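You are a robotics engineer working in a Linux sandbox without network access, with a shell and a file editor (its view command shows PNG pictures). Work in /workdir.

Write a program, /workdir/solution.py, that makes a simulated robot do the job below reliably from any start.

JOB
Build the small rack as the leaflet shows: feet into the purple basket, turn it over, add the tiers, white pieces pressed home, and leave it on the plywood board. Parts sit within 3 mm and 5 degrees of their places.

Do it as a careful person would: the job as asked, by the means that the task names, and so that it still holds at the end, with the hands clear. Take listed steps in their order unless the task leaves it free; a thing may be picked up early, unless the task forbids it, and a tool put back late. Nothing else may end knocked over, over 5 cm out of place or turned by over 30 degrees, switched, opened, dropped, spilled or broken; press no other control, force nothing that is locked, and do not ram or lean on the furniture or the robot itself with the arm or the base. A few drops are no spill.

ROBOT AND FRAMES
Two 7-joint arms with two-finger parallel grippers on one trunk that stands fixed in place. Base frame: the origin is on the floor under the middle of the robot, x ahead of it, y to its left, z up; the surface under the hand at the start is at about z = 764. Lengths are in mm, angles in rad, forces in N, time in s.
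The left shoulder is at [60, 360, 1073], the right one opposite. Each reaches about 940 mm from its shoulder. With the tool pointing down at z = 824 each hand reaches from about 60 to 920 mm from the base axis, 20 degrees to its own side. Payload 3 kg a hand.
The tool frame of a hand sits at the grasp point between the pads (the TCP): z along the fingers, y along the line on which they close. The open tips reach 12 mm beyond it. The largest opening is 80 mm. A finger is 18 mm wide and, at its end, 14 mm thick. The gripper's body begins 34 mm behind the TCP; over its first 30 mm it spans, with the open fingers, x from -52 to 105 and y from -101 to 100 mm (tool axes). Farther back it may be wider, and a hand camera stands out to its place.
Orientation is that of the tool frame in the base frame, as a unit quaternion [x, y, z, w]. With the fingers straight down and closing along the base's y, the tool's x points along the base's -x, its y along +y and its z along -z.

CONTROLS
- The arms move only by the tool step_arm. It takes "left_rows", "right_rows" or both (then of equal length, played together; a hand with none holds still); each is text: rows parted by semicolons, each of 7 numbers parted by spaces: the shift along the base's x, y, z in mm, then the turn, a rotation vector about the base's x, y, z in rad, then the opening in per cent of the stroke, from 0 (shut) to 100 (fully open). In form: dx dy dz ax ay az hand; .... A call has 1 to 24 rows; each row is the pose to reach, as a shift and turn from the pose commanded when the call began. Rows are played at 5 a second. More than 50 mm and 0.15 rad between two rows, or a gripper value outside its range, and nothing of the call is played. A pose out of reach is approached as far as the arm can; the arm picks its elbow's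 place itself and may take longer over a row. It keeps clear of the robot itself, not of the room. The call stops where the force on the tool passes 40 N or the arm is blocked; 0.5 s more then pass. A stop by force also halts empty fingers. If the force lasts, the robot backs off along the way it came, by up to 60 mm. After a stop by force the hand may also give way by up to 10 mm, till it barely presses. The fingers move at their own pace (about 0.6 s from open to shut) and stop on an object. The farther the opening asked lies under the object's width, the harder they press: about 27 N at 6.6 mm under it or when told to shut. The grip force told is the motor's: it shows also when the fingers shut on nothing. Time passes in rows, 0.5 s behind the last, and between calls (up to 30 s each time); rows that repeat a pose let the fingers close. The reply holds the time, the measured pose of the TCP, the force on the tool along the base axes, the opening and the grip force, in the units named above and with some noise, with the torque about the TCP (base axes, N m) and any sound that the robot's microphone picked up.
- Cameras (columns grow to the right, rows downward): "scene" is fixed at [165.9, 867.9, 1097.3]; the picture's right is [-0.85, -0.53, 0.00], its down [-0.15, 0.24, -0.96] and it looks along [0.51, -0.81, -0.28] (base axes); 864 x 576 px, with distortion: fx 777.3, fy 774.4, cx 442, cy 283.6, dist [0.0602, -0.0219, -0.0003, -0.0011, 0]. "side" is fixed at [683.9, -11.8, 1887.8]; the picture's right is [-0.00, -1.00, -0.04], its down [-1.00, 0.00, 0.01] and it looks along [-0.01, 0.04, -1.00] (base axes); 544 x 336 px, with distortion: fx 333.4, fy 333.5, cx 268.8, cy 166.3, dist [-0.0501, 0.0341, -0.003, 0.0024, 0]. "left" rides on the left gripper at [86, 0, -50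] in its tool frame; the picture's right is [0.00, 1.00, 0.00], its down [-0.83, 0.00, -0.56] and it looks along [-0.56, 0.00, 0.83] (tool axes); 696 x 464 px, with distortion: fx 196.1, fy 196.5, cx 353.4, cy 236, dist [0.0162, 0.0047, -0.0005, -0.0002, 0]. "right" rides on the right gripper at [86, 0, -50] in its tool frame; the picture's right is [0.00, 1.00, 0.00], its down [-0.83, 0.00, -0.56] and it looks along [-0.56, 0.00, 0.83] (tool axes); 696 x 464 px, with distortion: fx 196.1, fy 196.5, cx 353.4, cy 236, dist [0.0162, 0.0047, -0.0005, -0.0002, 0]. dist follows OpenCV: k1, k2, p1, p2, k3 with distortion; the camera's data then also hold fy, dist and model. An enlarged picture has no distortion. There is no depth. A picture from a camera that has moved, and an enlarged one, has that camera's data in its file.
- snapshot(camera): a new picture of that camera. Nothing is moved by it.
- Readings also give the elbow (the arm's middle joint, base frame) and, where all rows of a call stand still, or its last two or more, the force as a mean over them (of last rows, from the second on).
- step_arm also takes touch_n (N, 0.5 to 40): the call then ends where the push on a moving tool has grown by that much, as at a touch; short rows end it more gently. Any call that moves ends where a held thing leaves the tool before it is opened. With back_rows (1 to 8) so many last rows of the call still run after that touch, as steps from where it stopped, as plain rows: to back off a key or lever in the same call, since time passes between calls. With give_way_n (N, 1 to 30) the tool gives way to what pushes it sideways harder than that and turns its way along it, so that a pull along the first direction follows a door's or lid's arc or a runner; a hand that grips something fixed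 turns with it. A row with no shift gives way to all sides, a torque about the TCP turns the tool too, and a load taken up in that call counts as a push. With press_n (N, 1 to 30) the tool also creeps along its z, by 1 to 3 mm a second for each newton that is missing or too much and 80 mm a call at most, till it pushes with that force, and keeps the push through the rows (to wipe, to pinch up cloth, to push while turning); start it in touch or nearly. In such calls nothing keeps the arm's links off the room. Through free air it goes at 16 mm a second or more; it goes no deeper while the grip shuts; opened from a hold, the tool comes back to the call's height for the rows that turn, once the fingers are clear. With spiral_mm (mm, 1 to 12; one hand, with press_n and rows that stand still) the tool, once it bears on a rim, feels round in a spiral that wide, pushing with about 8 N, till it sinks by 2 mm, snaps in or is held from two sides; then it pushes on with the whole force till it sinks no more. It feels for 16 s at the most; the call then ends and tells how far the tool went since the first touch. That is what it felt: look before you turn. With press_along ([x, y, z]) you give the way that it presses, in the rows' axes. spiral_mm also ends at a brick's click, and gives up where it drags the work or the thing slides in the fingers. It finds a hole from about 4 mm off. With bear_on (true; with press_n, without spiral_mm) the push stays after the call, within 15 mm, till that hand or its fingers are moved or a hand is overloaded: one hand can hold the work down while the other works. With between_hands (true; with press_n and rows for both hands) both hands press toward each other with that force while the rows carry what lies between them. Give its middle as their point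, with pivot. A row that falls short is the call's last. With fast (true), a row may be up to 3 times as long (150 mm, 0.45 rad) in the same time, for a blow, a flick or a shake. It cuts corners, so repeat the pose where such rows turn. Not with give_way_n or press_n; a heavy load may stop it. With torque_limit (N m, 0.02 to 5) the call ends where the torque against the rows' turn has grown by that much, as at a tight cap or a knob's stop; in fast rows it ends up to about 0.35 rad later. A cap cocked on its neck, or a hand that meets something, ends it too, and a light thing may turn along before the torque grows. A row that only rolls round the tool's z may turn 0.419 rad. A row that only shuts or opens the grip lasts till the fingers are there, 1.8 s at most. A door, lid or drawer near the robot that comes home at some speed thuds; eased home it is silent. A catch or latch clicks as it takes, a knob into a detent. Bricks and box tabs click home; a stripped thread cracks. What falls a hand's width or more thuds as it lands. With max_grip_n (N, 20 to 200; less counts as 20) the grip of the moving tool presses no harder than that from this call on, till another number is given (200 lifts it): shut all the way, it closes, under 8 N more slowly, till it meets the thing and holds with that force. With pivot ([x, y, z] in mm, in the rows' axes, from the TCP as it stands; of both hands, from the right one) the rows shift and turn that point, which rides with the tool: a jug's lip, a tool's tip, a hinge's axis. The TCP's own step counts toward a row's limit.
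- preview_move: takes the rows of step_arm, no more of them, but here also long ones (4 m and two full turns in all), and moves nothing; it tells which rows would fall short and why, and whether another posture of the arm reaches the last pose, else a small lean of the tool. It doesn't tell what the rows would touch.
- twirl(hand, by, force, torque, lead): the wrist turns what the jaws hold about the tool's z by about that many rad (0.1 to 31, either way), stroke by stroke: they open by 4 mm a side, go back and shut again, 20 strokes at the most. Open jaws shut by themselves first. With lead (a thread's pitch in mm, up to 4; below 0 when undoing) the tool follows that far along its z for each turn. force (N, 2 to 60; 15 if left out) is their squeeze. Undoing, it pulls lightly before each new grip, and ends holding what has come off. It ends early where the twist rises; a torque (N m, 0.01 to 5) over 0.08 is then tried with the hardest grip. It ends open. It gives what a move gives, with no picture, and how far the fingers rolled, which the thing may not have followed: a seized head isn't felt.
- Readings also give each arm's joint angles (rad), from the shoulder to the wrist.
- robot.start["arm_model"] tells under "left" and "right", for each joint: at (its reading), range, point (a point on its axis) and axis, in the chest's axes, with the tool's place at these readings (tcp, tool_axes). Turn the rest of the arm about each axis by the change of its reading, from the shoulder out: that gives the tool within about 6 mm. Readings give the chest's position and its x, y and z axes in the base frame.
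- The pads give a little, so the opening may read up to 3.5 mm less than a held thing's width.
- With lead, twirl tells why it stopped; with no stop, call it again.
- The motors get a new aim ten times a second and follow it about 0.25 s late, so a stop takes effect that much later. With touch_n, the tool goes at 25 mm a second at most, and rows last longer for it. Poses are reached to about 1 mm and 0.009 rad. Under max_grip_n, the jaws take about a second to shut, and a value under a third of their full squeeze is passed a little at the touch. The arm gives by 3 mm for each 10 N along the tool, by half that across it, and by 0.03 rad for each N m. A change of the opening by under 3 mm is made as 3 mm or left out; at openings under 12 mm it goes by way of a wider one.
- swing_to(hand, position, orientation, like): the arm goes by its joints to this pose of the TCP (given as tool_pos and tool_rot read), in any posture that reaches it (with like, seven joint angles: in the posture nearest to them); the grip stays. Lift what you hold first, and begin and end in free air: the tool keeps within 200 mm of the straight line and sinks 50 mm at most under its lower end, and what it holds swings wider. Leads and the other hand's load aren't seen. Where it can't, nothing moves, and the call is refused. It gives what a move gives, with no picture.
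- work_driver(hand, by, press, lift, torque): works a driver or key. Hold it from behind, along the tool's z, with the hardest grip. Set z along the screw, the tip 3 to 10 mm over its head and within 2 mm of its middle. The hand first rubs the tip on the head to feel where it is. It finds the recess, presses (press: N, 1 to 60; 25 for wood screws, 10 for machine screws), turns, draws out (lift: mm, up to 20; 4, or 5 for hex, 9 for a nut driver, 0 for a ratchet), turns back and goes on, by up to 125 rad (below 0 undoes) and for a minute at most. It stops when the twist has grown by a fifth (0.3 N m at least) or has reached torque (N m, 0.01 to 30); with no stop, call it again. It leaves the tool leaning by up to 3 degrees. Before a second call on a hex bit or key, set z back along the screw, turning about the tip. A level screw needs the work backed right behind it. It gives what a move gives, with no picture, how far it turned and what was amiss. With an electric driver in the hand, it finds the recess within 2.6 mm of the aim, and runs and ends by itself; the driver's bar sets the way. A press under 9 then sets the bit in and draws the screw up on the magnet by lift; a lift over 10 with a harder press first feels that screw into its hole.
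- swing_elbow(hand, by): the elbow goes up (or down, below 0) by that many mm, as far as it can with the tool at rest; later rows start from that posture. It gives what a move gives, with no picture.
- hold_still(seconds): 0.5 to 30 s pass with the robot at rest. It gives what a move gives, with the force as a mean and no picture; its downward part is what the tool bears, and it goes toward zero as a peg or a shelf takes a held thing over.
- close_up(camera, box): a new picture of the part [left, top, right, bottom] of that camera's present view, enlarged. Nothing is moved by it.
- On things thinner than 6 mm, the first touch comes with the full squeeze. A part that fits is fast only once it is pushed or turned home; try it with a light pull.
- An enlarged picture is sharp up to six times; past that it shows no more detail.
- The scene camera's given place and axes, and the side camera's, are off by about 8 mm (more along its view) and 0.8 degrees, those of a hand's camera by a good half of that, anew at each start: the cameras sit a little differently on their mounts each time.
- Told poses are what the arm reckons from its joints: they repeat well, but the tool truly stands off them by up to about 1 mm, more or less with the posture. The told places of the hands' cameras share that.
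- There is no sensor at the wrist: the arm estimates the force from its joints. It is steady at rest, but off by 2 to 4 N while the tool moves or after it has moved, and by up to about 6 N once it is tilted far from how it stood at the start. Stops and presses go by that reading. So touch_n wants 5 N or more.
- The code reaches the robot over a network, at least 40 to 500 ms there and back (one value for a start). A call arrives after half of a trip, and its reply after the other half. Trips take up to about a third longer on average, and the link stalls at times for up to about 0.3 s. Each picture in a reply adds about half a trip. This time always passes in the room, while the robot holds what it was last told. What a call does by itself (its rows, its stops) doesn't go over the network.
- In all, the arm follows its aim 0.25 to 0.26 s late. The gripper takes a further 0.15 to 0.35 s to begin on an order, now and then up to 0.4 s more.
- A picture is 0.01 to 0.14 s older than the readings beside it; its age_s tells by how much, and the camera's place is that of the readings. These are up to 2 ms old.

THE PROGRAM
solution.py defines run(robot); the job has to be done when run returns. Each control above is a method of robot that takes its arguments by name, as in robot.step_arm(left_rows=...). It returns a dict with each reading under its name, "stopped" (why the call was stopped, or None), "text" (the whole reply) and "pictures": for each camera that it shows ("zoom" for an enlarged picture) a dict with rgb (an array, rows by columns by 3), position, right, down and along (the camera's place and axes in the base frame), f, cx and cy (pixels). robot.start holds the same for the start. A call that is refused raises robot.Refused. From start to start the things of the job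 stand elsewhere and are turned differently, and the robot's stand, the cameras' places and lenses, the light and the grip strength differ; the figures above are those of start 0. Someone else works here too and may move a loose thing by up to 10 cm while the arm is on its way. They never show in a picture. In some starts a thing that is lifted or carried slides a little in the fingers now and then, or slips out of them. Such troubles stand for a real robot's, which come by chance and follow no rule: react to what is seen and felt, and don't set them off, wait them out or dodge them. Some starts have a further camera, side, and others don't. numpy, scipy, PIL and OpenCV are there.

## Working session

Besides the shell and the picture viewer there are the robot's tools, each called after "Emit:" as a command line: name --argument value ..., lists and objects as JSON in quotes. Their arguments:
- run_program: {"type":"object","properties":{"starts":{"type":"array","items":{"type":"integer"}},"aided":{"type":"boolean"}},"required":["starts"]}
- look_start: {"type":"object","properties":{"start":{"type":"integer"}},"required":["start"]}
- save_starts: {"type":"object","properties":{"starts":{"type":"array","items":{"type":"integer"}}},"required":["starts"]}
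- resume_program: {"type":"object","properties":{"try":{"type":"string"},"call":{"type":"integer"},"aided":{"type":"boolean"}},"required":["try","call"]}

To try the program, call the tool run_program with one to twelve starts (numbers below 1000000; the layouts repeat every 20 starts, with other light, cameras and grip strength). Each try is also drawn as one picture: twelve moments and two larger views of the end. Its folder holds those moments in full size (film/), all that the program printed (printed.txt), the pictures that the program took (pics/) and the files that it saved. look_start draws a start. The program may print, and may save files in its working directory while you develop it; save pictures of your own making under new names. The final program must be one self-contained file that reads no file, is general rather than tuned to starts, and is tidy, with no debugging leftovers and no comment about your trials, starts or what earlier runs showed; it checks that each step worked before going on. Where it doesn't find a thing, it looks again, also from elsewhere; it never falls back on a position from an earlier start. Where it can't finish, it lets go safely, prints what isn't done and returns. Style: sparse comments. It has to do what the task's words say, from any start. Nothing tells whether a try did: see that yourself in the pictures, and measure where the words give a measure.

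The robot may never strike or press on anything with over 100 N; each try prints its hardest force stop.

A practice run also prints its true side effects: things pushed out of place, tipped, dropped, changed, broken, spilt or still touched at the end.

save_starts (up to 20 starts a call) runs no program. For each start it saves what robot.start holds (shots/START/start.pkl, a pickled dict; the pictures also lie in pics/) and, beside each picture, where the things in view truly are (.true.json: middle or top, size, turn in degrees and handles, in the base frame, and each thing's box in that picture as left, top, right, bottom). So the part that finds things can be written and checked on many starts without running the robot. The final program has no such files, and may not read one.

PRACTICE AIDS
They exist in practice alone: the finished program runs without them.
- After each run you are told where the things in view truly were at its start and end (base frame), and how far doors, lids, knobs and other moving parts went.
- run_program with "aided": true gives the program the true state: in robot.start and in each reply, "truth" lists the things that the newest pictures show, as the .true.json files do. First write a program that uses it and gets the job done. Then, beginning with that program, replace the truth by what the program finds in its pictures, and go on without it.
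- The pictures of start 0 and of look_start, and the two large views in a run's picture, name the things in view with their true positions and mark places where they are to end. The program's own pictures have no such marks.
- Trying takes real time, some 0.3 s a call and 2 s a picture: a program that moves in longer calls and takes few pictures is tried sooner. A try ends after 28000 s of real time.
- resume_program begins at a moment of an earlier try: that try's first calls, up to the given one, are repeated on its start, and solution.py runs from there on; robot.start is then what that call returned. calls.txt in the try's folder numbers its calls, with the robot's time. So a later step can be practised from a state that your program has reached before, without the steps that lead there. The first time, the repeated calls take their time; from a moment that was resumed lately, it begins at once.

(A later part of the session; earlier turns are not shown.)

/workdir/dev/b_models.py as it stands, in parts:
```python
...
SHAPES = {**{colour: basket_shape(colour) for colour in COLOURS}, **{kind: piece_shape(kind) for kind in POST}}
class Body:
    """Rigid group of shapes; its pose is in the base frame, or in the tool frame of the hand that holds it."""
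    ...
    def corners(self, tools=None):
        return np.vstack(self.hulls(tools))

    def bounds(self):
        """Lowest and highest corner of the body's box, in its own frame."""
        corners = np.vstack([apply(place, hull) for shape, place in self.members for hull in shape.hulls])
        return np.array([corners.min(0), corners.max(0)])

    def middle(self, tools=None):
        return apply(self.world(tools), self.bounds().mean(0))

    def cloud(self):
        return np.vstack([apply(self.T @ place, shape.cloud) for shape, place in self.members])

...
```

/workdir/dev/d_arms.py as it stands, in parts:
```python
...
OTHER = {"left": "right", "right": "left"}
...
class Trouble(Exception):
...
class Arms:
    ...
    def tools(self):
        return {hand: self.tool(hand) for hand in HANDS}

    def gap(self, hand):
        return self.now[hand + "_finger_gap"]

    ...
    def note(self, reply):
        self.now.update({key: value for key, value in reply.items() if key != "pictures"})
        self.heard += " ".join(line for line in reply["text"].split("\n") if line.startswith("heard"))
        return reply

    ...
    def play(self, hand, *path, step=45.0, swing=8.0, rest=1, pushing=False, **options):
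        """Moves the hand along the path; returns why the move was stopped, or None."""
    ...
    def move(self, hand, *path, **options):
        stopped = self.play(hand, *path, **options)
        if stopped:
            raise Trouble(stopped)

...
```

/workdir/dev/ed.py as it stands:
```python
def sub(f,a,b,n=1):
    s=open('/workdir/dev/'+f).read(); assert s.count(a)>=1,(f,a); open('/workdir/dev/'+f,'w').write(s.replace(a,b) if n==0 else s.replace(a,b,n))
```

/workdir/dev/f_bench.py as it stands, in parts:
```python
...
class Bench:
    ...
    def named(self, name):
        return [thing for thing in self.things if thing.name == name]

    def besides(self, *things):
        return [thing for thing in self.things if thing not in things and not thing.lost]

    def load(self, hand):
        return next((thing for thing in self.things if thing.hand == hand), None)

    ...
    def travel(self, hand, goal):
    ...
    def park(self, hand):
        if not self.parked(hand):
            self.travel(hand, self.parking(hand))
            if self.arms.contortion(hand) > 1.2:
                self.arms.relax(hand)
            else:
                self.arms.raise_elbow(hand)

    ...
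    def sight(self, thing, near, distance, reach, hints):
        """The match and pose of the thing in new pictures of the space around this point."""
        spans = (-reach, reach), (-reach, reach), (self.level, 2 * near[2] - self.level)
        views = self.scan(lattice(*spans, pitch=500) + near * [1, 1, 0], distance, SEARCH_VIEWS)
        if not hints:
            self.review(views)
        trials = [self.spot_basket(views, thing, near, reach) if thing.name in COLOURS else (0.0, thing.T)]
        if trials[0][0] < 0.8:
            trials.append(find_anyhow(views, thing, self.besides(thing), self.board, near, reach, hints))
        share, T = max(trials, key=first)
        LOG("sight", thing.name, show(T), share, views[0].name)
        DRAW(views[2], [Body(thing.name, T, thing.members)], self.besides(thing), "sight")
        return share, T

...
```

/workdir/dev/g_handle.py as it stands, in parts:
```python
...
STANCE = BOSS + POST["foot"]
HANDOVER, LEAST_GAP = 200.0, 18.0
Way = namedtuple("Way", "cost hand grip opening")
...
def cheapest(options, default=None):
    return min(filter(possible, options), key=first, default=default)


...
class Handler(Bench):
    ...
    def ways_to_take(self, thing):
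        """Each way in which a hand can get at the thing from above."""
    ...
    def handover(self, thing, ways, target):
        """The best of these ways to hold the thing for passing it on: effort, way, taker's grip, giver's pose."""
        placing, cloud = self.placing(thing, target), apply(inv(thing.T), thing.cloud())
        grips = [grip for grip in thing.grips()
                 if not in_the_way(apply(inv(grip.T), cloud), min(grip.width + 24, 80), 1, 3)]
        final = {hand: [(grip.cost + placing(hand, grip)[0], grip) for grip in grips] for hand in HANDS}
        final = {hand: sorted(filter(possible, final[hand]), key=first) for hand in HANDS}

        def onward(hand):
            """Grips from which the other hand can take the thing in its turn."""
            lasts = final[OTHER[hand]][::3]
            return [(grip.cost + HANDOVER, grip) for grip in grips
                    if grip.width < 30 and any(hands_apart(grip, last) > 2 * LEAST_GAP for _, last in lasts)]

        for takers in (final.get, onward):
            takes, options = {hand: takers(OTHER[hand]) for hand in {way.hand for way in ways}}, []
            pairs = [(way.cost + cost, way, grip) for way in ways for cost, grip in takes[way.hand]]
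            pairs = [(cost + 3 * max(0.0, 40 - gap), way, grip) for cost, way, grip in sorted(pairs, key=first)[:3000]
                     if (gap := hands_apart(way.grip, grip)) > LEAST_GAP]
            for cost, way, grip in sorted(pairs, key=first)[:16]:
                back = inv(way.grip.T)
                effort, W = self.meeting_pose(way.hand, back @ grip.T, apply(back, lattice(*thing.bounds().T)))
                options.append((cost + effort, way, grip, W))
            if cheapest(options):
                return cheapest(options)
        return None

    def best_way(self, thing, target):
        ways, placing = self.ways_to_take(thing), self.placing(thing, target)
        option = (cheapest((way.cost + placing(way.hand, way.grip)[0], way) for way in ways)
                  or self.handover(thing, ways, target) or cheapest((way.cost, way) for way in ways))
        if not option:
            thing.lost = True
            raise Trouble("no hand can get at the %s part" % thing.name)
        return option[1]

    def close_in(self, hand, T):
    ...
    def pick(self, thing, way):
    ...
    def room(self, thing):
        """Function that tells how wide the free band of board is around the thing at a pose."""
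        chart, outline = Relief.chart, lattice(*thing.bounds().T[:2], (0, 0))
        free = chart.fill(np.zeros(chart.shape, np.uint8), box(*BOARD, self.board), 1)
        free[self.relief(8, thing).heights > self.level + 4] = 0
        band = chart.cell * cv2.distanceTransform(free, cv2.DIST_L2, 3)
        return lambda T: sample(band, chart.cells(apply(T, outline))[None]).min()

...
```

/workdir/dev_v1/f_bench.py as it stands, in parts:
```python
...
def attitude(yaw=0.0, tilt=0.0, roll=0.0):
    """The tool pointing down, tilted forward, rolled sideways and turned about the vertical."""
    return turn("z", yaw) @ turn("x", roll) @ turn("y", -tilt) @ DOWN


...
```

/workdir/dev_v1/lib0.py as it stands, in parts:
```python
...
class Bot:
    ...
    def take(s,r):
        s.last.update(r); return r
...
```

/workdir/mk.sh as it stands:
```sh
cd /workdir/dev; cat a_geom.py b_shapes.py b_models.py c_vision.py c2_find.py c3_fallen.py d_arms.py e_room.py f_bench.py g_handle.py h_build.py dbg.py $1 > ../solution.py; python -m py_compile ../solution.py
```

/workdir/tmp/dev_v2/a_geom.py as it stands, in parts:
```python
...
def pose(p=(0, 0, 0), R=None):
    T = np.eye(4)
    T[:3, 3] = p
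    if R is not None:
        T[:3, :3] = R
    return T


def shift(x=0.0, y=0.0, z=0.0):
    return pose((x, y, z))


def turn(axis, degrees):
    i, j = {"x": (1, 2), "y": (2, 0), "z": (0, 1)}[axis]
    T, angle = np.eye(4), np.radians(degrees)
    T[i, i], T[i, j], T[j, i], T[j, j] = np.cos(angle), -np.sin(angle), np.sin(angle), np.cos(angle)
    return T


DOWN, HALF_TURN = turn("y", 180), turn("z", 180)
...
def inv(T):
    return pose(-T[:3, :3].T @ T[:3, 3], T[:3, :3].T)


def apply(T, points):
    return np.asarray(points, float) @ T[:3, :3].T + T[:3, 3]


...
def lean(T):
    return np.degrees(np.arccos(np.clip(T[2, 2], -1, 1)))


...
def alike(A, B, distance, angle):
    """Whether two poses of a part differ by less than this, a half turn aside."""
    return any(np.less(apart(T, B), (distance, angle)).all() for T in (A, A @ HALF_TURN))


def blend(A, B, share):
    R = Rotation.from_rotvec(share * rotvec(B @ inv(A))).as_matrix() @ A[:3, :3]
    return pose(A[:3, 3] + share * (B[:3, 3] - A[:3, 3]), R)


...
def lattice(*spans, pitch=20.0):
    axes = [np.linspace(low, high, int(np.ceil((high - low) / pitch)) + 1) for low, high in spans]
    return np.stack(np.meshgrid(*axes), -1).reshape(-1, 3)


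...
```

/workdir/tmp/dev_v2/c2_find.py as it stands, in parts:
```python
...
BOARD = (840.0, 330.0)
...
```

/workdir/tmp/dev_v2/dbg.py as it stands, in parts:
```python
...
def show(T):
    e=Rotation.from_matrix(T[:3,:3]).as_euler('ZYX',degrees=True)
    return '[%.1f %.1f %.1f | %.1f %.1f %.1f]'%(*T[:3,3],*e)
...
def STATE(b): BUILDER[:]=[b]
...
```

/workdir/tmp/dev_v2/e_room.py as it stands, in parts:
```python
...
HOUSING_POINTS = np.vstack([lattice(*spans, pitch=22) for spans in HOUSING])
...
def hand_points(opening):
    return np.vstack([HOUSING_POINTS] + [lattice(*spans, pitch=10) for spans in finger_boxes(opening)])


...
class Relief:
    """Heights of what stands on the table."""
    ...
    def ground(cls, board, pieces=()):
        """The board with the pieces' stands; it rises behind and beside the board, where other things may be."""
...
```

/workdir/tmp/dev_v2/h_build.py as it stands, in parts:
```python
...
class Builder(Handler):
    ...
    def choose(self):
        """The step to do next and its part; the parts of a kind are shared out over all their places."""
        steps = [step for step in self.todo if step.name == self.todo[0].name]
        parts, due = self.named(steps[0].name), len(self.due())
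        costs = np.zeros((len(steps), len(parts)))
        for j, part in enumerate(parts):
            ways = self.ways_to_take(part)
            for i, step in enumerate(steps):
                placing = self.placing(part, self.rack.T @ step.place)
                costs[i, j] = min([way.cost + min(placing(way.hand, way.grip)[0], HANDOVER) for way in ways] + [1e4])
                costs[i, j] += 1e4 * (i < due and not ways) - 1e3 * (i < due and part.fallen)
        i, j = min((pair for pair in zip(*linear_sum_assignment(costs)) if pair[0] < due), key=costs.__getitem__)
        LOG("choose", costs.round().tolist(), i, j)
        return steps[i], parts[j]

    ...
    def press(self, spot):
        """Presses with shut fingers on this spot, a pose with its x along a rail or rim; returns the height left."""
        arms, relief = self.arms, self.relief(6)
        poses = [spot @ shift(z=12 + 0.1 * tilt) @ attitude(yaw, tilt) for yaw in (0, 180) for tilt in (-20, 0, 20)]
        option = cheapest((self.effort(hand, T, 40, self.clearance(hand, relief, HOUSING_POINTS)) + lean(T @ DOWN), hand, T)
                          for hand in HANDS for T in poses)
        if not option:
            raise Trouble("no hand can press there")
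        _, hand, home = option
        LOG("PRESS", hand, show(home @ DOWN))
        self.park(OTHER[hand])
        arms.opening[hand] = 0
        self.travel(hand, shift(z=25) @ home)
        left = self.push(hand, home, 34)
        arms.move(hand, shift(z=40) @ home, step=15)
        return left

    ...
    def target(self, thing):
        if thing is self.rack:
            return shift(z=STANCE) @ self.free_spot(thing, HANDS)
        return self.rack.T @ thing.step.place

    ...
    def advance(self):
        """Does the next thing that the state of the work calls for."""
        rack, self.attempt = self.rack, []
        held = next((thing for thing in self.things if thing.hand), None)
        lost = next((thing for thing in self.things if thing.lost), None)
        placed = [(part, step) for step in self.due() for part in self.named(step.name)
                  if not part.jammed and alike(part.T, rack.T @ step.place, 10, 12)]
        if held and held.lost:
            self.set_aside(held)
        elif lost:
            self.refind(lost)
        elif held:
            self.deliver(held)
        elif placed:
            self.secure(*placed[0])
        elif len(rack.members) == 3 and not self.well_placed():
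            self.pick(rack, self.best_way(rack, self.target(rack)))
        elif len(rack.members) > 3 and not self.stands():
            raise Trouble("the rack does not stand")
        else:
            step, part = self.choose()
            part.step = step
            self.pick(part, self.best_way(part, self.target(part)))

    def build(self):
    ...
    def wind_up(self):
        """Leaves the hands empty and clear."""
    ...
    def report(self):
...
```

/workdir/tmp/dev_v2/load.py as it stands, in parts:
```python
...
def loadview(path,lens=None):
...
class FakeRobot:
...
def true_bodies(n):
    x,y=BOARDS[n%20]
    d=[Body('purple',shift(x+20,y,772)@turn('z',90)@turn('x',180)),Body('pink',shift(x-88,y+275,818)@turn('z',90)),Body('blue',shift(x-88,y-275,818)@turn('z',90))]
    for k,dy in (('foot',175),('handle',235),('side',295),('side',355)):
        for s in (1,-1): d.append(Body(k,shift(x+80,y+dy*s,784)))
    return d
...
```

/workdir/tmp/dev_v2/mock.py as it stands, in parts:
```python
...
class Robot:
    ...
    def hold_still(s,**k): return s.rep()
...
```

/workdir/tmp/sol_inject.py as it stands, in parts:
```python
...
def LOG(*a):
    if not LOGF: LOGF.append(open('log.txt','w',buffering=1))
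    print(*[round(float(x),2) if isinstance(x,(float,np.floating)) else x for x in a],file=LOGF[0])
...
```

```bash
cd /workdir; sed -n '340,420p' runs/018_start13/log.txt | grep -v "^  trials" | cut -c1-170 | head -70; ls runs/018_start13/*sight*
```

```text
      #267 t664 l p[716. 405. 853.] e[ 0.7 -0.4  0.1] a[-0.2 -0.  -0.2] F[-1. -2.  2.] gap30.3 st570 w[-0. 43. -4.] q[-16.  36.  13. 102. -10.  43.   2.] 
      #268 t666 l p[716. 405. 853.] e[ 0.6 -0.4  0.2] a[-0.2 -0.  -0.2] F[-1. -2.  2.] gap5.1 st570 w[-0. 43. -4.] q[-16.  36.  13. 102. -10.  43.   2.] 
gap 5.1
      #269 t667 l p[715. 405. 869.] e[ 0.2 -0.2  0.4] a[-0.2 -0.  -0.2] F[3. 1. 1.] gap5.1 st569 w[-0. 45. -4.] q[-16.  34.  13. 102. -10.  45.   2.] 
SEAT left side [550.2 152.2 1015.0 | 0.7 -0.0 -0.4] 468.1 667.3
INJECT drop side [550.2 151.9 991.4 | 0.5 -0.2 -0.1]
TROUBLE the left hand holds nothing heard: thud
DROPPED side [550.2 151.9 991.4 | 0.6 -0.2 -0.1] heard: thud
      #273 t677 l p[ 550.  152. 1060.] e[0. 0. 0.] a[0. 0. 0.] F[3. 2. 2.] gap0.0 st484 w[-0. 59. 23.] q[ -3.  -2.  25. 123.   1.  59.  22.] 
      #274 t678 l p[ 550.  152. 1105.] e[-0.3  0.2  0.2] a[0. 0. 0.] F[-0.  0.  0.] gap0.0 st503 w[-0. 66. 23.] q[ -3.  -5.  25. 118.   2.  65.  22.] 
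      #275 t682 l p[ 482.  240. 1195.] e[-0.3  0.3  0. ] a[-0.  -0.   0.1] F[1. 1. 3.] gap79.5 st496 w[  3.  84. -34.] q[ -2. -20.  16. 120.   2.  83. -39.] 
      #277 t685 l p[ 545.  152. 1200.] e[0.1 0.3 0.2] a[0.2 0.  0. ] F[3. 1. 1.] gap79.5 st628 w[-10. 108.  26.] q[ -1.  10.  22.  85.   8. 107.  30.] 
      #279 t688 l p[ 388.  144. 1135.] e[-0.3  0.1 -0.4] a[-0.1  0.1  0.1] F[ 1.  1. -1.] gap79.5 st382 w[ 6. 65. 42.] q[  4. -38.  27. 143.  14.  65.  24.] 
      #281 t692 l p[ 498.   54. 1196.] e[0.2 0.5 0.2] a[-0.  -0.   0.4] F[ 2. -0.  2.] gap79.5 st552 w[-5. 78. 94.] q[-12.  -8.  42. 107.  10.  79.  91.] 
review purple [551.1 67.4 844.0 | -89.0 0.0 -0.1] 0.85
review blue [547.5 -164.6 817.9 | 90.1 -0.2 -0.2] 0.93
sight side [415.0 229.6 788.8 | -176.0 -24.6 -95.5] 0.24 v077_left
      #283 t710 l p[ 574.  202. 1196.] e[-0.3  0.2  0.1] a[-0.1  0.3 -0. ] F[0. 2. 1.] gap79.5 st573 w[  3.  85. -38.] q[-12.  -2.  30. 102.  -2.  85. -39.] 
      #285 t713 l p[ 574.  133. 1200.] e[-0.  -0.2  0.1] a[-0.   0.2  0.1] F[1. 2. 1.] gap79.5 st663 w[ -8. 113.  19.] q[ -4.  21.  33.  72.   0. 112.  27.] 
      #287 t716 l p[ 452.  128. 1191.] e[-0.2  0.2 -0.3] a[0.2 0.2 0.1] F[ 1. -0.  2.] gap79.5 st464 w[ 4. 70. 28.] q[ -7. -28.  32. 127.  13.  71.  14.] 
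      #289 t720 l p[ 587.   16. 1166.] e[-0.2  0.1  0.1] a[-0.1  0.1  0.1] F[1. 2. 2.] gap79.5 st617 w[-5. 79. 94.] q[ -8.  17.  46.  89.  -7.  79. 102.] 
review purple [551.5 67.4 843.5 | -89.0 -0.0 -0.2] 0.88
review blue [548.0 -165.0 817.4 | 90.1 -0.1 -0.2] 0.92
sight side [762.4 217.5 838.5 | 85.0 -6.9 151.4] 0.39 v081_left
      #291 t738 l p[ 730.  284. 1148.] e[0.1 0.7 0.3] a[-0.   0.3  0.2] F[0. 0. 2.] gap79.5 st663 w[  4.  86. -51.] q[-29.  34.  54.  71. -30.  91. -38.] 
      #293 t742 l p[ 607.  255. 1191.] e[-0.7  0.4  0.5] a[-0.   0.1  0.2] F[ 1. -1.  1.] gap79.5 st660 w[ -3. 113.   7.] q[-26.  25.  48.  73. -10. 114.  18.] 
      #295 t744 l p[ 635.  222. 1195.] e[-0.3  0.5 -0. ] a[-0.2  0.2 -0.1] F[-1. -0.  2.] gap79.5 st572 w[ 2. 70. 14.] q[-35.   0.  49. 102.  -2.  70.  14.] 
      #297 t749 l p[ 689.  161. 1192.] e[-0.2 -0.4 -0.1] a[-0.   0.   0.2] F[ 2. -0.  2.] gap79.5 st660 w[-5. 87. 82.] q[-17.  25.  44.  74. -12.  88.  91.] 
sight side [907.5 70.2 807.8 | -150.9 5.4 48.1] 0.33 v085_left
      #299 t764 l p[ 586.  472. 1076.] e[-0.4  0.1  0.3] a[-0.2  0.1  0.3] F[2. 0. 2.] gap79.5 st505 w[  5.  65. -61.] q[-50.  -1.  39. 118.  -4.  65. -62.] 
      #301 t767 l p[ 637.  409. 1089.] e[-0.6  0.3 -0.3] a[0.3 0.2 0.1] F[1. 2. 2.] gap79.5 st634 w[  3. 100.  -5.] q[-35.  27.  41.  83. -16. 102.   4.] 
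      #303 t770 l p[ 505.  406. 1052.] e[-0.   0.4  0.1] a[-0.2 -0.1  0.1] F[ 2.  1. -1.] gap79.5 st372 w[-1. 47. -6.] q[-44. -25.  37. 144.  21.  50. -21.] 
      #305 t774 l p[ 584.  332. 1121.] e[ 0.  -0.1  0.2] a[-0.1  0.1  0. ] F[1. 1. 1.] gap79.5 st515 w[-5. 72. 57.] q[-58.  -8.  57. 116.  12.  72.  52.] 
review purple [550.5 67.7 843.8 | -89.2 0.1 -0.3] 0.7
review blue [548.0 -165.0 817.4 | 90.1 -0.1 -0.2] 0.0
sight side [846.7 459.8 804.4 | 173.0 21.1 117.3] 0.35 v089_left
      #307 t789 l p[ 380.  504. 1173.] e[0.1 0.1 0.5] a[-0.3  0.   0.3] F[2. 0. 0.] gap79.5 st405 w[ -0.  79. -24.] q[-47. -40.  17. 139.  11.  80. -35.] 
      #309 t793 r p[ 592. -124. 1076.] e[-0.3  0.7  0.4] a[ 0.1 -0.2 -0.1] F[1. 1. 1.] gap79.8 st538 w[ 5. 65. 78.] q[ 14.   6.   9. 110.   5.  64.  79.] 
      #311 t797 r p[ 638. -193. 1088.] e[ 0.1 -0.7 -0.1] a[-0.1  0.2 -0.2] F[2. 3. 1.] gap79.8 st651 w[  7. 101.  16.] q[  6.  26.  10.  77.   3. 100.  19.] 
      #313 t800 r p[ 505. -188. 1052.] e[-0.1 -0.1  0.2] a[0.4 0.2 0. ] F[1. 2. 2.] gap79.8 st402 w[-4. 48. 27.] q[  8. -15.  13. 139.   1.  48.  23.] 
      #315 t803 r p[ 602. -264. 1075.] e[0.1 0.2 0. ] a[ 0.   0.3 -0.1] F[2. 2. 2.] gap79.8 st520 w[ -4.  67. -52.] q[  7.   2.   4. 115.  -5.  67. -53.] 
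review purple [550.9 67.2 844.2 | -89.1 -0.1 -0.4] 0.84
review blue [547.4 -165.6 818.0 | 90.1 -0.0 -0.3] 0.88
sight side [548.1 -319.4 840.5 | 179.8 -7.7 175.4] 0.17 v093_right
TROUBLE the side part was not found again heard: thud
      #318 t824 r p[ 602. -264. 1075.] e[0. 0. 0.] a[0. 0. 0.] F[2. 2. 2.] gap79.8 st519 w[ -4.  67. -52.] q[  7.   2.   4. 115.  -5.  66. -53.] 
      #319 t826 r p[ 604. -261. 1120.] e[-0.  -0.2 -0.1] a[0. 0. 0.] F[2. 3. 1.] gap79.8 st541 w[ -4.  73. -52.] q[  8.   1.   4. 109.  -4.  73. -53.] 
      #320 t829 r p[ 380. -396. 1172.] e[-0.1  0.2 -0.4] a[-0.2  0.2  0.2] F[ 3.  2. -0.] gap79.8 st386 w[-0. 81. -6.] q[ -6. -43.   0. 143.  -0.  81.  -6.] 
      #322 t833 l p[ 503.  252. 1195.] e[-0.  -0.3 -0.2] a[ 0.1 -0.3 -0.3] F[ 1.  1. -0.] gap79.5 st504 w[  4.  82. -48.] q[-15. -19.  26. 118.   4.  82. -56.] 
      #324 t837 l p[ 545.  153. 1200.] e[-0.3  0.1 -0.4] a[ 0.5  0.1 -0.3] F[0. 0. 2.] gap79.5 st632 w[ -8. 109.  21.] q[-11.  12.  35.  84.   4. 109.  27.] 
      #326 t840 l p[ 389.  172. 1135.] e[-0.2  0.7  0. ] a[0.4 0.1 0. ] F[ 2. -0.  2.] gap79.5 st370 w[ 4. 64. 27.] q[ -7. -44.  31. 145.  21.  68.   5.] 
      #328 t844 l p[ 503.   52. 1195.] e[ 0.3  0.6 -0.7] a[ 0.2  0.3 -0.3] F[0. 0. 1.] gap79.5 st556 w[-5. 79. 96.] q[-37. -12.  65. 105.  16.  80.  89.] 
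review purple [551.0 67.6 843.9 | -89.1 0.0 -0.1] 0.84
review blue [547.5 -164.4 817.8 | 90.2 -0.1 -0.2] 0.91
sight side [584.9 164.6 857.3 | 174.7 -0.3 169.6] 0.83 v097_left
      #330 t865 l p[ 540.  237. 1192.] e[-0.2 -0.3 -0.1] a[ 0.1  0.  -0.1] F[3. 0. 1.] gap79.5 st536 w[  3.  83. -39.] q[-28. -13.  39. 111.   4.  83. -46.] 
      #332 t868 l p[ 590.  172. 1188.] e[-0.3  0.2 -1. ] a[ 0.3 -0.2 -0.4] F[1. 1. 0.] gap79.5 st661 w[ -5. 112.  13.] q[-15.  24.  43.  74.  -7. 112.  23.] 
      #334 t871 l p[ 446.  158. 1196.] e[-0.1  0.2  0.4] a[ 0.3 -0.  -0.3] F[3. 1. 1.] gap79.5 st455 w[ 5. 72. 38.] q[-20. -36.  39. 128.  19.  74.  16.] 
      #336 t874 l p[ 536.  109. 1192.] e[-0.4  0.7 -0. ] a[0.2 0.3 0.1] F[2. 0. 3.] gap79.5 st560 w[-5. 80. 77.] q[-40.  -8.  63. 105.  12.  81.  73.] 
sight side [586.2 178.0 784.9 | -5.5 0.2 9.9] 0.85 v101_left
choose [[19000.0, 58.0], [19000.0, 64.0]] 0 1
PICK right side [715.6 -244.8 852.6 | -0.2 0.1 -0.1] [0.0 0.0 68.5 | 180.0 0.0 180.0] (6, 0.0, True) 30 29.47 874.2
      #338 t887 l p[ 379.  504. 1172.] e[-0.6 -0.1 -0.2] a[-0.1  0.1 -0.5] F[ 1. -1.  1.] gap79.5 st404 w[ -0.  79. -25.] q[-34. -38.   8. 139.   5.  79. -29.] 
      #340 t892 r p[ 716. -245.  895.] e[-0.  -0.2  0.4] a[ 0.4  0.1 -0.3] F[ 2.  1. -0.] gap30.0 st579 w[ 0. 49. 10.] q[  3.  32.   8. 100.  -6.  48.  14.] 
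confirm side [715.2 -245.0 785.1 | -0.0 0.4 -0.2] 0.79 v105_right
      #342 t894 r p[ 716. -245.  878.] e[ 0.2 -0.8  0.3] a[ 0.4 -0.3 -0.4] F[2. 0. 2.] gap30.0 st578 w[ 0. 47. 10.] q[  3.  34.   8. 100.  -6.  47.  14.] 
      #343 t896 r p[ 716. -245.  854.] e[ 0.1 -0.7  0.2] a[ 0.4 -0.3 -0.4] F[1. 1. 3.] gap30.0 st578 w[ 0. 44. 10.] q[  3.  36.   8. 100.  -6.  44.  14.] 
      #344 t898 r p[ 716. -245.  854.] e[ 0.1 -0.7  0.2] a[ 0.4 -0.3 -0.4] F[1. 1. 3.] gap5.1 st578 w[ 0. 44. 10.] q[  3.  36.   8. 100.  -6.  44.  14.] 
gap 5.1
      #345 t900 r p[ 716. -246.  870.] e[ 0.  -0.9  0.4] a[ 0.4 -0.3 -0.4] F[ 2.  2. -2.] gap5.1 st578 w[ 0. 46. 10.] q[  3.  35.   8. 100.  -6.  46.  14.] 
runs/018_start13/v040_left_sight.jpg
runs/018_start13/v044_left_sight.jpg
runs/018_start13/v065_left_sight.jpg
runs/018_start13/v069_left_sight.jpg
runs/018_start13/v079_left_sight.jpg
runs/018_start13/v083_left_sight.jpg
runs/018_start13/v087_left_sight.jpg
runs/018_start13/v091_left_sight.jpg
runs/018_start13/v095_right_sight.jpg
runs/018_start13/v099_left_sight.jpg
runs/018_start13/v103_left_sight.jpg
runs/018_start13/v112_left_sight.jpg
runs/018_start13/v116_left_sight.jpg
runs/018_start13/v120_left_sight.jpg
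runs/018_start13/v124_left_sight.jpg
runs/018_start13/v128_left_sight.jpg
runs/018_start13/v132_left_sight.jpg
runs/018_start13/v136_left_sight.jpg
runs/018_start13/v140_left_sight.jpg
runs/018_start13/v144_left_sight.jpg
runs/018_start13/v148_left_sight.jpg
runs/018_start13/v152_left_sight.jpg
runs/018_start13/v156_left_sight.jpg
runs/018_start13/v160_left_sight.jpg
runs/018_start13/v164_left_sight.jpg
runs/018_start13/v168_right_sight.jpg
```

```bash
cd /workdir; cat > tmp/p1.py <<'EOF'
exec(open('dev/ed.py').read())
sub('g_handle.py','''    def best_way(self, thing, target):
        ways, placing = self.ways_to_take(thing), self.placing(thing, target)
        option = (cheapest((way.cost + placing(way.hand, way.grip)[0], way) for way in ways)
                  or self.handover(thing, ways, target) or cheapest((way.cost, way) for way in ways))
        if not option:
            thing.lost = True
            raise Trouble("no hand can get at the %s part" % thing.name)
        return option[1]
''','''    def take(self, thing, target):
        """Picks the thing up in the way that serves best, or draws it out if it lies where no grip fits."""
        ways, placing = self.ways_to_take(thing), self.placing(thing, target)
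        option = (cheapest((way.cost + placing(way.hand, way.grip)[0], way) for way in ways)
                  or self.handover(thing, ways, target) or cheapest((way.cost, way) for way in ways))
        if option:
            self.pick(thing, option[1])
        else:
            self.draw_out(thing)

    def ways_to_draw(self, thing):
        """Each way to put shut fingertips on the thing and draw it along: cost, hand, tool pose and shift."""
        points, room, relief = thing.cloud(), self.room(thing), self.relief(4, thing)
        others = cKDTree(np.vstack([body.corners() for body in self.besides(thing)])[:, :2])
        spots = self.rng.choice(points[points[:, 2] > self.level + 7], 30)
        for hand, yaw, tilt in product(HANDS, range(0, 360, 30), (22, -35)):
            pull = pose(-DRAW_LENGTH * np.sign(tilt) * turn("z", yaw)[:3, 0])
            clearance, end = self.clearance(hand, relief, hand_points(0)), apply(pull, thing.middle())
            if np.all(np.abs(apply(inv(self.board), end)[:2]) < np.divide(BOARD, 2) - 30):
                gain = min(others.query(end[:2])[0], 150) + 2 * min(room(pull @ thing.T), 10)
                for spot in spots:
                    T = pose(spot) @ attitude(yaw, tilt) @ shift(-9 * np.sign(tilt), 0, -12)
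                    effort = max(self.effort(hand, blend(T, pull @ T, share), 60, clearance) for share in (0, 0.5, 1))
                    yield effort + 0.5 * np.linalg.norm((spot - thing.middle())[:2]) - gain, hand, T, pull

    def draw_out(self, thing):
        arms, option = self.arms, cheapest(self.ways_to_draw(thing))
        if not option:
            thing.lost = True
            raise Trouble("no hand can get at the %s part" % thing.name)
        _, hand, T, pull = option
        LOG("DRAW OUT", hand, thing.name, show(thing.T), show(T @ DOWN), show(pull), option[0])
        self.attempt = [(hand, T)]
        self.park(OTHER[hand])
        arms.opening[hand] = 0
        self.travel(hand, shift(z=max(thing.corners()[:, 2].max() + 24 - T[2, 3], 12)) @ T)
        thing.lost = True
        arms.play(hand, shift(z=-2) @ T, step=4, touch_n=5)
        bearing = shift(z=-2.5) @ arms.aim[hand]
        arms.move(hand, bearing, pull @ bearing, step=10, pushing=True)
        arms.move(hand, shift(z=60) @ arms.aim[hand], step=15)
        thing.T = pull @ thing.T
''')
sub('g_handle.py','HANDOVER, LEAST_GAP = 200.0, 18.0','HANDOVER, LEAST_GAP, DRAW_LENGTH = 200.0, 18.0, 75.0')
sub('g_handle.py','lattice(*thing.bounds().T[:2], (0, 0))','lattice(*thing.bounds().T)')
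sub('h_build.py','self.pick(rack, self.best_way(rack, self.target(rack)))','self.take(rack, self.target(rack))')
sub('h_build.py','self.pick(part, self.best_way(part, self.target(part)))','self.take(part, self.target(part))')
sub('h_build.py','costs[i, j] += 1e4 * (i < due and not ways) - 1e3 * (i < due and part.fallen)','costs[i, j] -= 1e3 * (i < due and part.fallen)')
sub('h_build.py','''        option = cheapest((self.effort(hand, T, 40, self.clearance(hand, relief, HOUSING_POINTS)) + lean(T @ DOWN), hand, T)
                          for hand in HANDS for T in poses)
''','''        clearances = {hand: self.clearance(hand, relief, HOUSING_POINTS) for hand in HANDS}
        option = cheapest((self.effort(hand, T, 40, clearances[hand]) + lean(T @ DOWN), hand, T)
                          for hand in HANDS for T in poses)
''')
sub('f_bench.py','self.board, near, reach, hints))','self.board, near, reach, hints or [thing.T]))')
EOF
cat dev/ed.py; python tmp/p1.py
cat > dev/resume.py <<'EOF'
# development only: restores the program's state from stored views
import glob
def run(robot):
    n,folder,last=RESUME
    now=robot.start; robot.start=pickle.load(open('/workdir/shots/%d/start.pkl'%n,'rb'))
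    b=Builder(robot); STATE(b); a=b.arms
    a.note(robot.hold_still(seconds=0.5)); a.aim=a.tools(); a.opening={h:a.gap(h) for h in HANDS}
    files=[f for f in sorted(glob.glob('/workdir/runs/%s/v*.pkl'%folder)) if int(os.path.basename(f)[1:4])<=last]
    stands=None
    for f in files:
        d=pickle.load(open(f,'rb')); a.lenses[d['cam']].fix=d['fix']
        if stands is None and len(d['things'])>=10 and any(t[2] for t in d['things']): stands=prev
        prev=d['things'] if len(d['things'])==11 and not any(t[2] for t in d['things']) else None
    b.board=d['board']; b.level=b.board[2,3]
    b.ground=Relief.ground(b.board,[Body(t[0],t[1]) for t in stands[3:]])
    for name,T,h,m,lost in d['things']:
        t=Body(name,T,[(SHAPES[k],p) for k,p in m]); t.lost=lost or name in LOST; b.things.append(t)
    b.rack=b.named('purple')[0]
    for k,p in [t for t in d['things'] if t[0]=='purple'][0][3][1:]:
        st=[s for s in b.todo if s.name==k and alike(s.place,p,1,1)][0]; b.todo=[s for s in b.todo if s is not st]
    LOG('resumed',[s.name for s in b.todo],[(t.name,t.lost) for t in b.things])
    Builder.survey=lambda s:None
    try: b.build()
    except (Trouble, robot.Refused) as trouble: print("Trouble: %s" % trouble)
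    b.wind_up(); print(b.report())
EOF
sed -n '460,486p' runs/018_start1/log.txt | cut -c1-130; ls shots | tr '\n' ' '
```

```text
def sub(f,a,b,n=1):
    s=open('/workdir/dev/'+f).read(); assert s.count(a)>=1,(f,a); open('/workdir/dev/'+f,'w').write(s.replace(a,b) if n==0 else s.replace(a,b,n))
      #368 t829 l p[665. 344. 824.] e[ 0.1 -0.7  0.4] a[-0.2  0.1 -0.1] F[-1.  0.  2.] gap5.3 st520 w[-0. 40.  1.] q[-21.  34.  22
gap 5.3
      #369 t831 l p[665. 344. 839.] e[ 0.3 -0.9 -0.2] a[-0.2  0.1 -0.1] F[ 0. -0.  0.] gap5.3 st519 w[-0. 40.  1.] q[-21.  32.  23
SEAT left handle [502.2 150.3 1088.0 | 0.9 0.2 0.1] 459.59 831.0
INJECT drop handle [501.6 150.8 1093.7 | 0.5 0.2 0.4]
TROUBLE the left hand holds nothing heard: thud
DROPPED handle [501.8 150.9 1093.8 | 0.5 0.2 0.4] heard: thud
      #373 t840 l p[ 502.  150. 1133.] e[0. 0. 0.] a[0. 0. 0.] F[ 0. -0.  1.] gap0.0 st484 w[ 0. 70. 26.] q[-18. -16.  39. 123.  1
      #374 t842 l p[ 503.  149. 1178.] e[ 0.5 -0.5 -0.4] a[0. 0. 0.] F[ 1. -2.  0.] gap0.0 st511 w[ 0. 76. 26.] q[-17. -17.  38. 1
      #375 t846 l p[ 451.  266. 1255.] e[ 0.4 -0.3  0.1] a[-0.2  0.3  0. ] F[-1. -1.  1.] gap79.5 st511 w[  4.  92. -49.] q[ -9. -
      #377 t849 l p[ 492.  151. 1263.] e[ 0.5  0.1 -0.2] a[0.  0.3 0.3] F[-1.  0.  0.] gap79.5 st629 w[-10. 115.  25.] q[-12.   3.
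      #379 t852 l p[ 319.  150. 1191.] e[0.2 0.4 0.3] a[-0.1 -0.   0. ] F[-1.  0.  3.] gap79.5 st385 w[ 6. 77. 45.] q[ -3. -55.  3
      #381 t856 l p[ 433.   45. 1255.] e[0.5 0.2 0. ] a[-0.2  0.1  0.1] F[ 0. -0.  1.] gap79.5 st555 w[-5. 87. 94.] q[-33. -27.  5
review purple [503.2 66.7 844.3 | 91.0 -0.4 0.1] 0.89
  trials handle [0.93 0.93 0.92 0.44 0.5  0.91 0.43 0.34 0.43 0.31]
sight handle [513.8 197.3 780.7 | -0.3 0.3 -91.2] 0.93 v096_left
      #383 t872 l p[ 467.  298. 1212.] e[-0.1 -0.4  0.2] a[-0.1  0.2  0.2] F[-0. -1.  1.] gap79.5 st485 w[  4.  86. -48.] q[-15. -
      #385 t875 l p[ 511.  216. 1259.] e[ 0.8 -0.2 -0.7] a[ 0.1 -0.   0.2] F[-0.  0.  0.] gap79.5 st625 w[ -8. 115.  20.] q[-18.  
      #387 t879 l p[ 338.  194. 1254.] e[ 0.7 -0.5  0.5] a[-0.3  0.1  0.3] F[-0.  0.  2.] gap79.5 st432 w[ 5. 86. 43.] q[-12. -54.
      #389 t883 l p[ 457.  126. 1256.] e[ 0.5 -0.2 -0.5] a[-0.3 -0.2  0.2] F[-0.  1.  1.] gap79.5 st539 w[-5. 87. 85.] q[-37. -30.
  trials handle [0.88 0.89 0.   0.87 0.33 0.87 0.82 0.34 0.88 0.41 0.87]
sight handle [513.6 197.5 782.3 | -0.3 0.3 -93.9] 0.89 v100_left
choose [[64.0, 19000.0], [57.0, 19000.0]] 1 0
PICK right handle [665.1 -125.3 823.1 | -0.2 0.1 0.2] [0.0 0.0 39.0 | 180.0 0.0 180.0] (6, 0.0, True) 30 28.81 882.9
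      #391 t895 l p[ 380.  504. 1172.] e[ 0.  -0.4 -0.3] a[-0.3  0.   0.2] F[-0. -1.  1.] gap79.5 st404 w[ -0.  79. -24.] q[-30. -
      #393 t900 r p[ 664. -125.  865.] e[-0.8  0.  -0.3] a[-0.1 -0.1 -0.4] F[ 0. -2.  2.] gap30.0 st560 w[ 0. 43. 22.] q[ 11.  33.
confirm handle [665.7 -124.4 784.5 | -0.1 0.0 -0.0] 0.92 v104_right
0 1 10 11 12 13 14 15 16 17 18 19 2 3 4 5 6 7 8 9 
```

```bash
cd /workdir; cat > tmp/t9.py <<'EOF'
exec(open('/workdir/dev/load.py').read())
os.chdir('/workdir/tmp/mock')
for n,run,v,name in ((1,'018_start1','v104_right','handle'),(13,'018_start13','v105_right','side')):
    b=Builder(FakeRobot(n)); view=loadview('/workdir/runs/%s/%s.pkl'%(run,v))
    b.things=view.things; b.board=view.board; b.level=b.board[2,3]; b.ground=Relief.ground(b.board,true_bodies(n)[3:])
    t=min(b.named(name),key=lambda t:np.linalg.norm(t.T[:2,3]-b.things[0].T[:2,3]))
    t0=time.time(); ws=sorted(filter(possible,b.ways_to_draw(t)),key=first)
    print(show(t.T),show(b.things[0].T),len(ws),time.time()-t0)
    for w in ws[:4]: print('  ',round(w[0]),w[1],show(w[2]@DOWN),show(w[3]))
EOF
python tmp/t9.py; grep -n "" runs/018_start1/calls.txt | sed -n '372,378p' | cut -c1-120;  grep -n "" runs/018_start13/calls.txt | sed -n '272,278p' | cut -c1-120
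```

```text
[513.6 197.5 782.3 | -0.3 0.3 -93.9] [503.2 66.7 844.3 | 91.0 -0.4 0.1] 44 0.8541684150695801
   -120 left [525.7 232.1 797.3 | 90.0 35.0 -0.0] [0.0 75.0 0.0 | 0.0 0.0 0.0]
   -117 left [507.7 204.7 796.1 | -90.0 -22.0 0.0] [0.0 75.0 -0.0 | 0.0 0.0 0.0]
   -116 left [504.7 204.5 793.6 | -90.0 -22.0 0.0] [0.0 75.0 -0.0 | 0.0 0.0 0.0]
   -116 left [531.7 237.8 794.4 | 90.0 35.0 -0.0] [0.0 75.0 0.0 | 0.0 0.0 0.0]
[586.2 178.0 784.9 | -5.5 0.2 9.9] [551.0 67.6 843.9 | -89.1 0.0 -0.1] 1 1.1956803798675537
   -28 left [640.1 178.4 808.7 | 90.0 35.0 -0.0] [0.0 75.0 0.0 | 0.0 0.0 0.0]
372:372 838.9 s hold_still
373:373 840.5 s step_arm
374:374 842.2 s step_arm
375:375 845.6 s step_arm
376:376 846.1 s close_up
377:377 849.3 s step_arm
378:378 849.7 s close_up
272:272 675.1 s hold_still
273:273 676.6 s step_arm
274:274 678.5 s step_arm
275:275 681.6 s step_arm
276:276 682.0 s close_up
277:277 685.0 s step_arm
278:278 685.4 s close_up
```

```bash
cd /workdir; ls runs/018_start1/v09[0-4]*pkl runs/018_start13/v07[4-7]*pkl; (cat dev/resume.py; echo "RESUME=(1,'018_start1',93); LOST=()") > dev/x.py; sh mk.sh x.py; python - <<'EOF'
import pickle
for f in ('018_start1/v093_left','018_start13/v076_left'):
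    d=pickle.load(open('/workdir/runs/%s.pkl'%f,'rb')); print([(t[0],t[2],len(t[3]),t[4]) for t in d['things']])
EOF
```

```text
runs/018_start1/v090_left.pkl
runs/018_start1/v091_left.pkl
runs/018_start1/v092_left.pkl
runs/018_start1/v093_left.pkl
runs/018_start1/v094_left.pkl
runs/018_start13/v074_left.pkl
runs/018_start13/v075_left.pkl
runs/018_start13/v076_left.pkl
runs/018_start13/v077_left.pkl
[('purple', None, 8, np.False_), ('blue', None, 1, False), ('handle', None, 1, False), ('handle', None, 1, False)]
[('purple', None, 6, np.False_), ('blue', None, 1, np.False_), ('handle', None, 1, False), ('handle', None, 1, False), ('side', None, 1, False), ('side', None, 1, False)]
```

Emit:
resume_program --try "018_start1" --call 374 --aided true

```text
start 1: the program ran to its end; ended at 1575 s after 288 calls; force stops 0; side effects: none; picture: runs/019_start1/film.png
truly, at the start (base frame, mm): plywood board top [585.0, 110.0, 772.0], turned -90.0 degrees; purple basket middle [605.0, 110.0, 795.0], turned -90.0 degrees; small pink basket middle [497.0, 385.0, 795.0], turned -90.0 degrees; small blue basket middle [497.0, -165.0, 795.0], turned -90.0 degrees; small foot panel middle [665.0, 285.0, 801.0], turned -90.0 degrees; small foot panel middle [665.0, -65.0, 801.0], turned -90.0 degrees; small side panel middle [665.0, 405.0, 821.0], turned -90.0 degrees; small side panel middle [665.0, -185.0, 821.0], turned -90.0 degrees; small side panel middle [665.0, 465.0, 821.0], turned -90.0 degrees; small side panel middle [665.0, -245.0, 821.0], turned -90.0 degrees; arched handle middle [665.0, 345.0, 800.0], turned -90.0 degrees; arched handle middle [665.0, -125.0, 800.0], turned -90.0 degrees; rack parts board middle [585.0, 110.0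, 774.0], turned -90.0 degrees; rack leaflet middle [889.0, 122.0, 897.0], turned -90.0 degrees
truly, at the end (base frame, mm): plywood board top [585.0, 110.0, 772.0], turned -90.0 degrees; purple basket middle [539.0, 37.0, 821.0], turned -97.0 degrees; small pink basket middle [539.0, 37.0, 923.0], turned 83.0 degrees; small blue basket middle [540.0, 37.0, 1025.0], turned -97.0 degrees; small foot panel middle [548.0, 122.0, 800.0], turned -97.0 degrees; small foot panel middle [529.0, -47.0, 800.0], turned -97.0 degrees; small side panel middle [549.0, 122.0, 881.0], turned -97.0 degrees; small side panel middle [529.0, -47.0, 881.0], turned 83.0 degrees; small side panel middle [549.0, 121.0, 983.0], turned -97.0 degrees; small side panel middle [530.0, -47.0, 983.0], turned -97.0 degrees; arched handle middle [550.0, 122.0, 1064.0], turned -97.0 degrees; arched handle middle [529.0, -47.0, 1064.0], turned -97.0 degrees
truly, parts that move: right tool box catch turns from 0 (shut) to 100 (open) degrees: 0 at the start, 0 to 0 on the way, 0 at the end
Trouble: the handle part is not where it was
Trouble: stopped in row 11 (left hand): the arm was blocked (forearm on something outside); the commanded pose is now the measured one
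Trouble: stopped in row 13 (left hand): the arm was blocked (forearm on something outside); the commanded pose is now the measured one
Trouble: stopped in row 10 (left hand): the arm was blocked (forearm on something outside); the commanded pose is now the measured one
Trouble: stopped in row 13 (left hand): the arm was blocked (forearm on something outside); the commanded pose is now the measured one
Trouble: stopped in row 11 (left hand): the arm was blocked (forearm on something outside); the commanded pose is now the measured one
Trouble: stopped in row 12 (left hand): the arm was blocked (forearm on something outside); the commanded pose is now the measured one
The rack is built and stands on the board.
```

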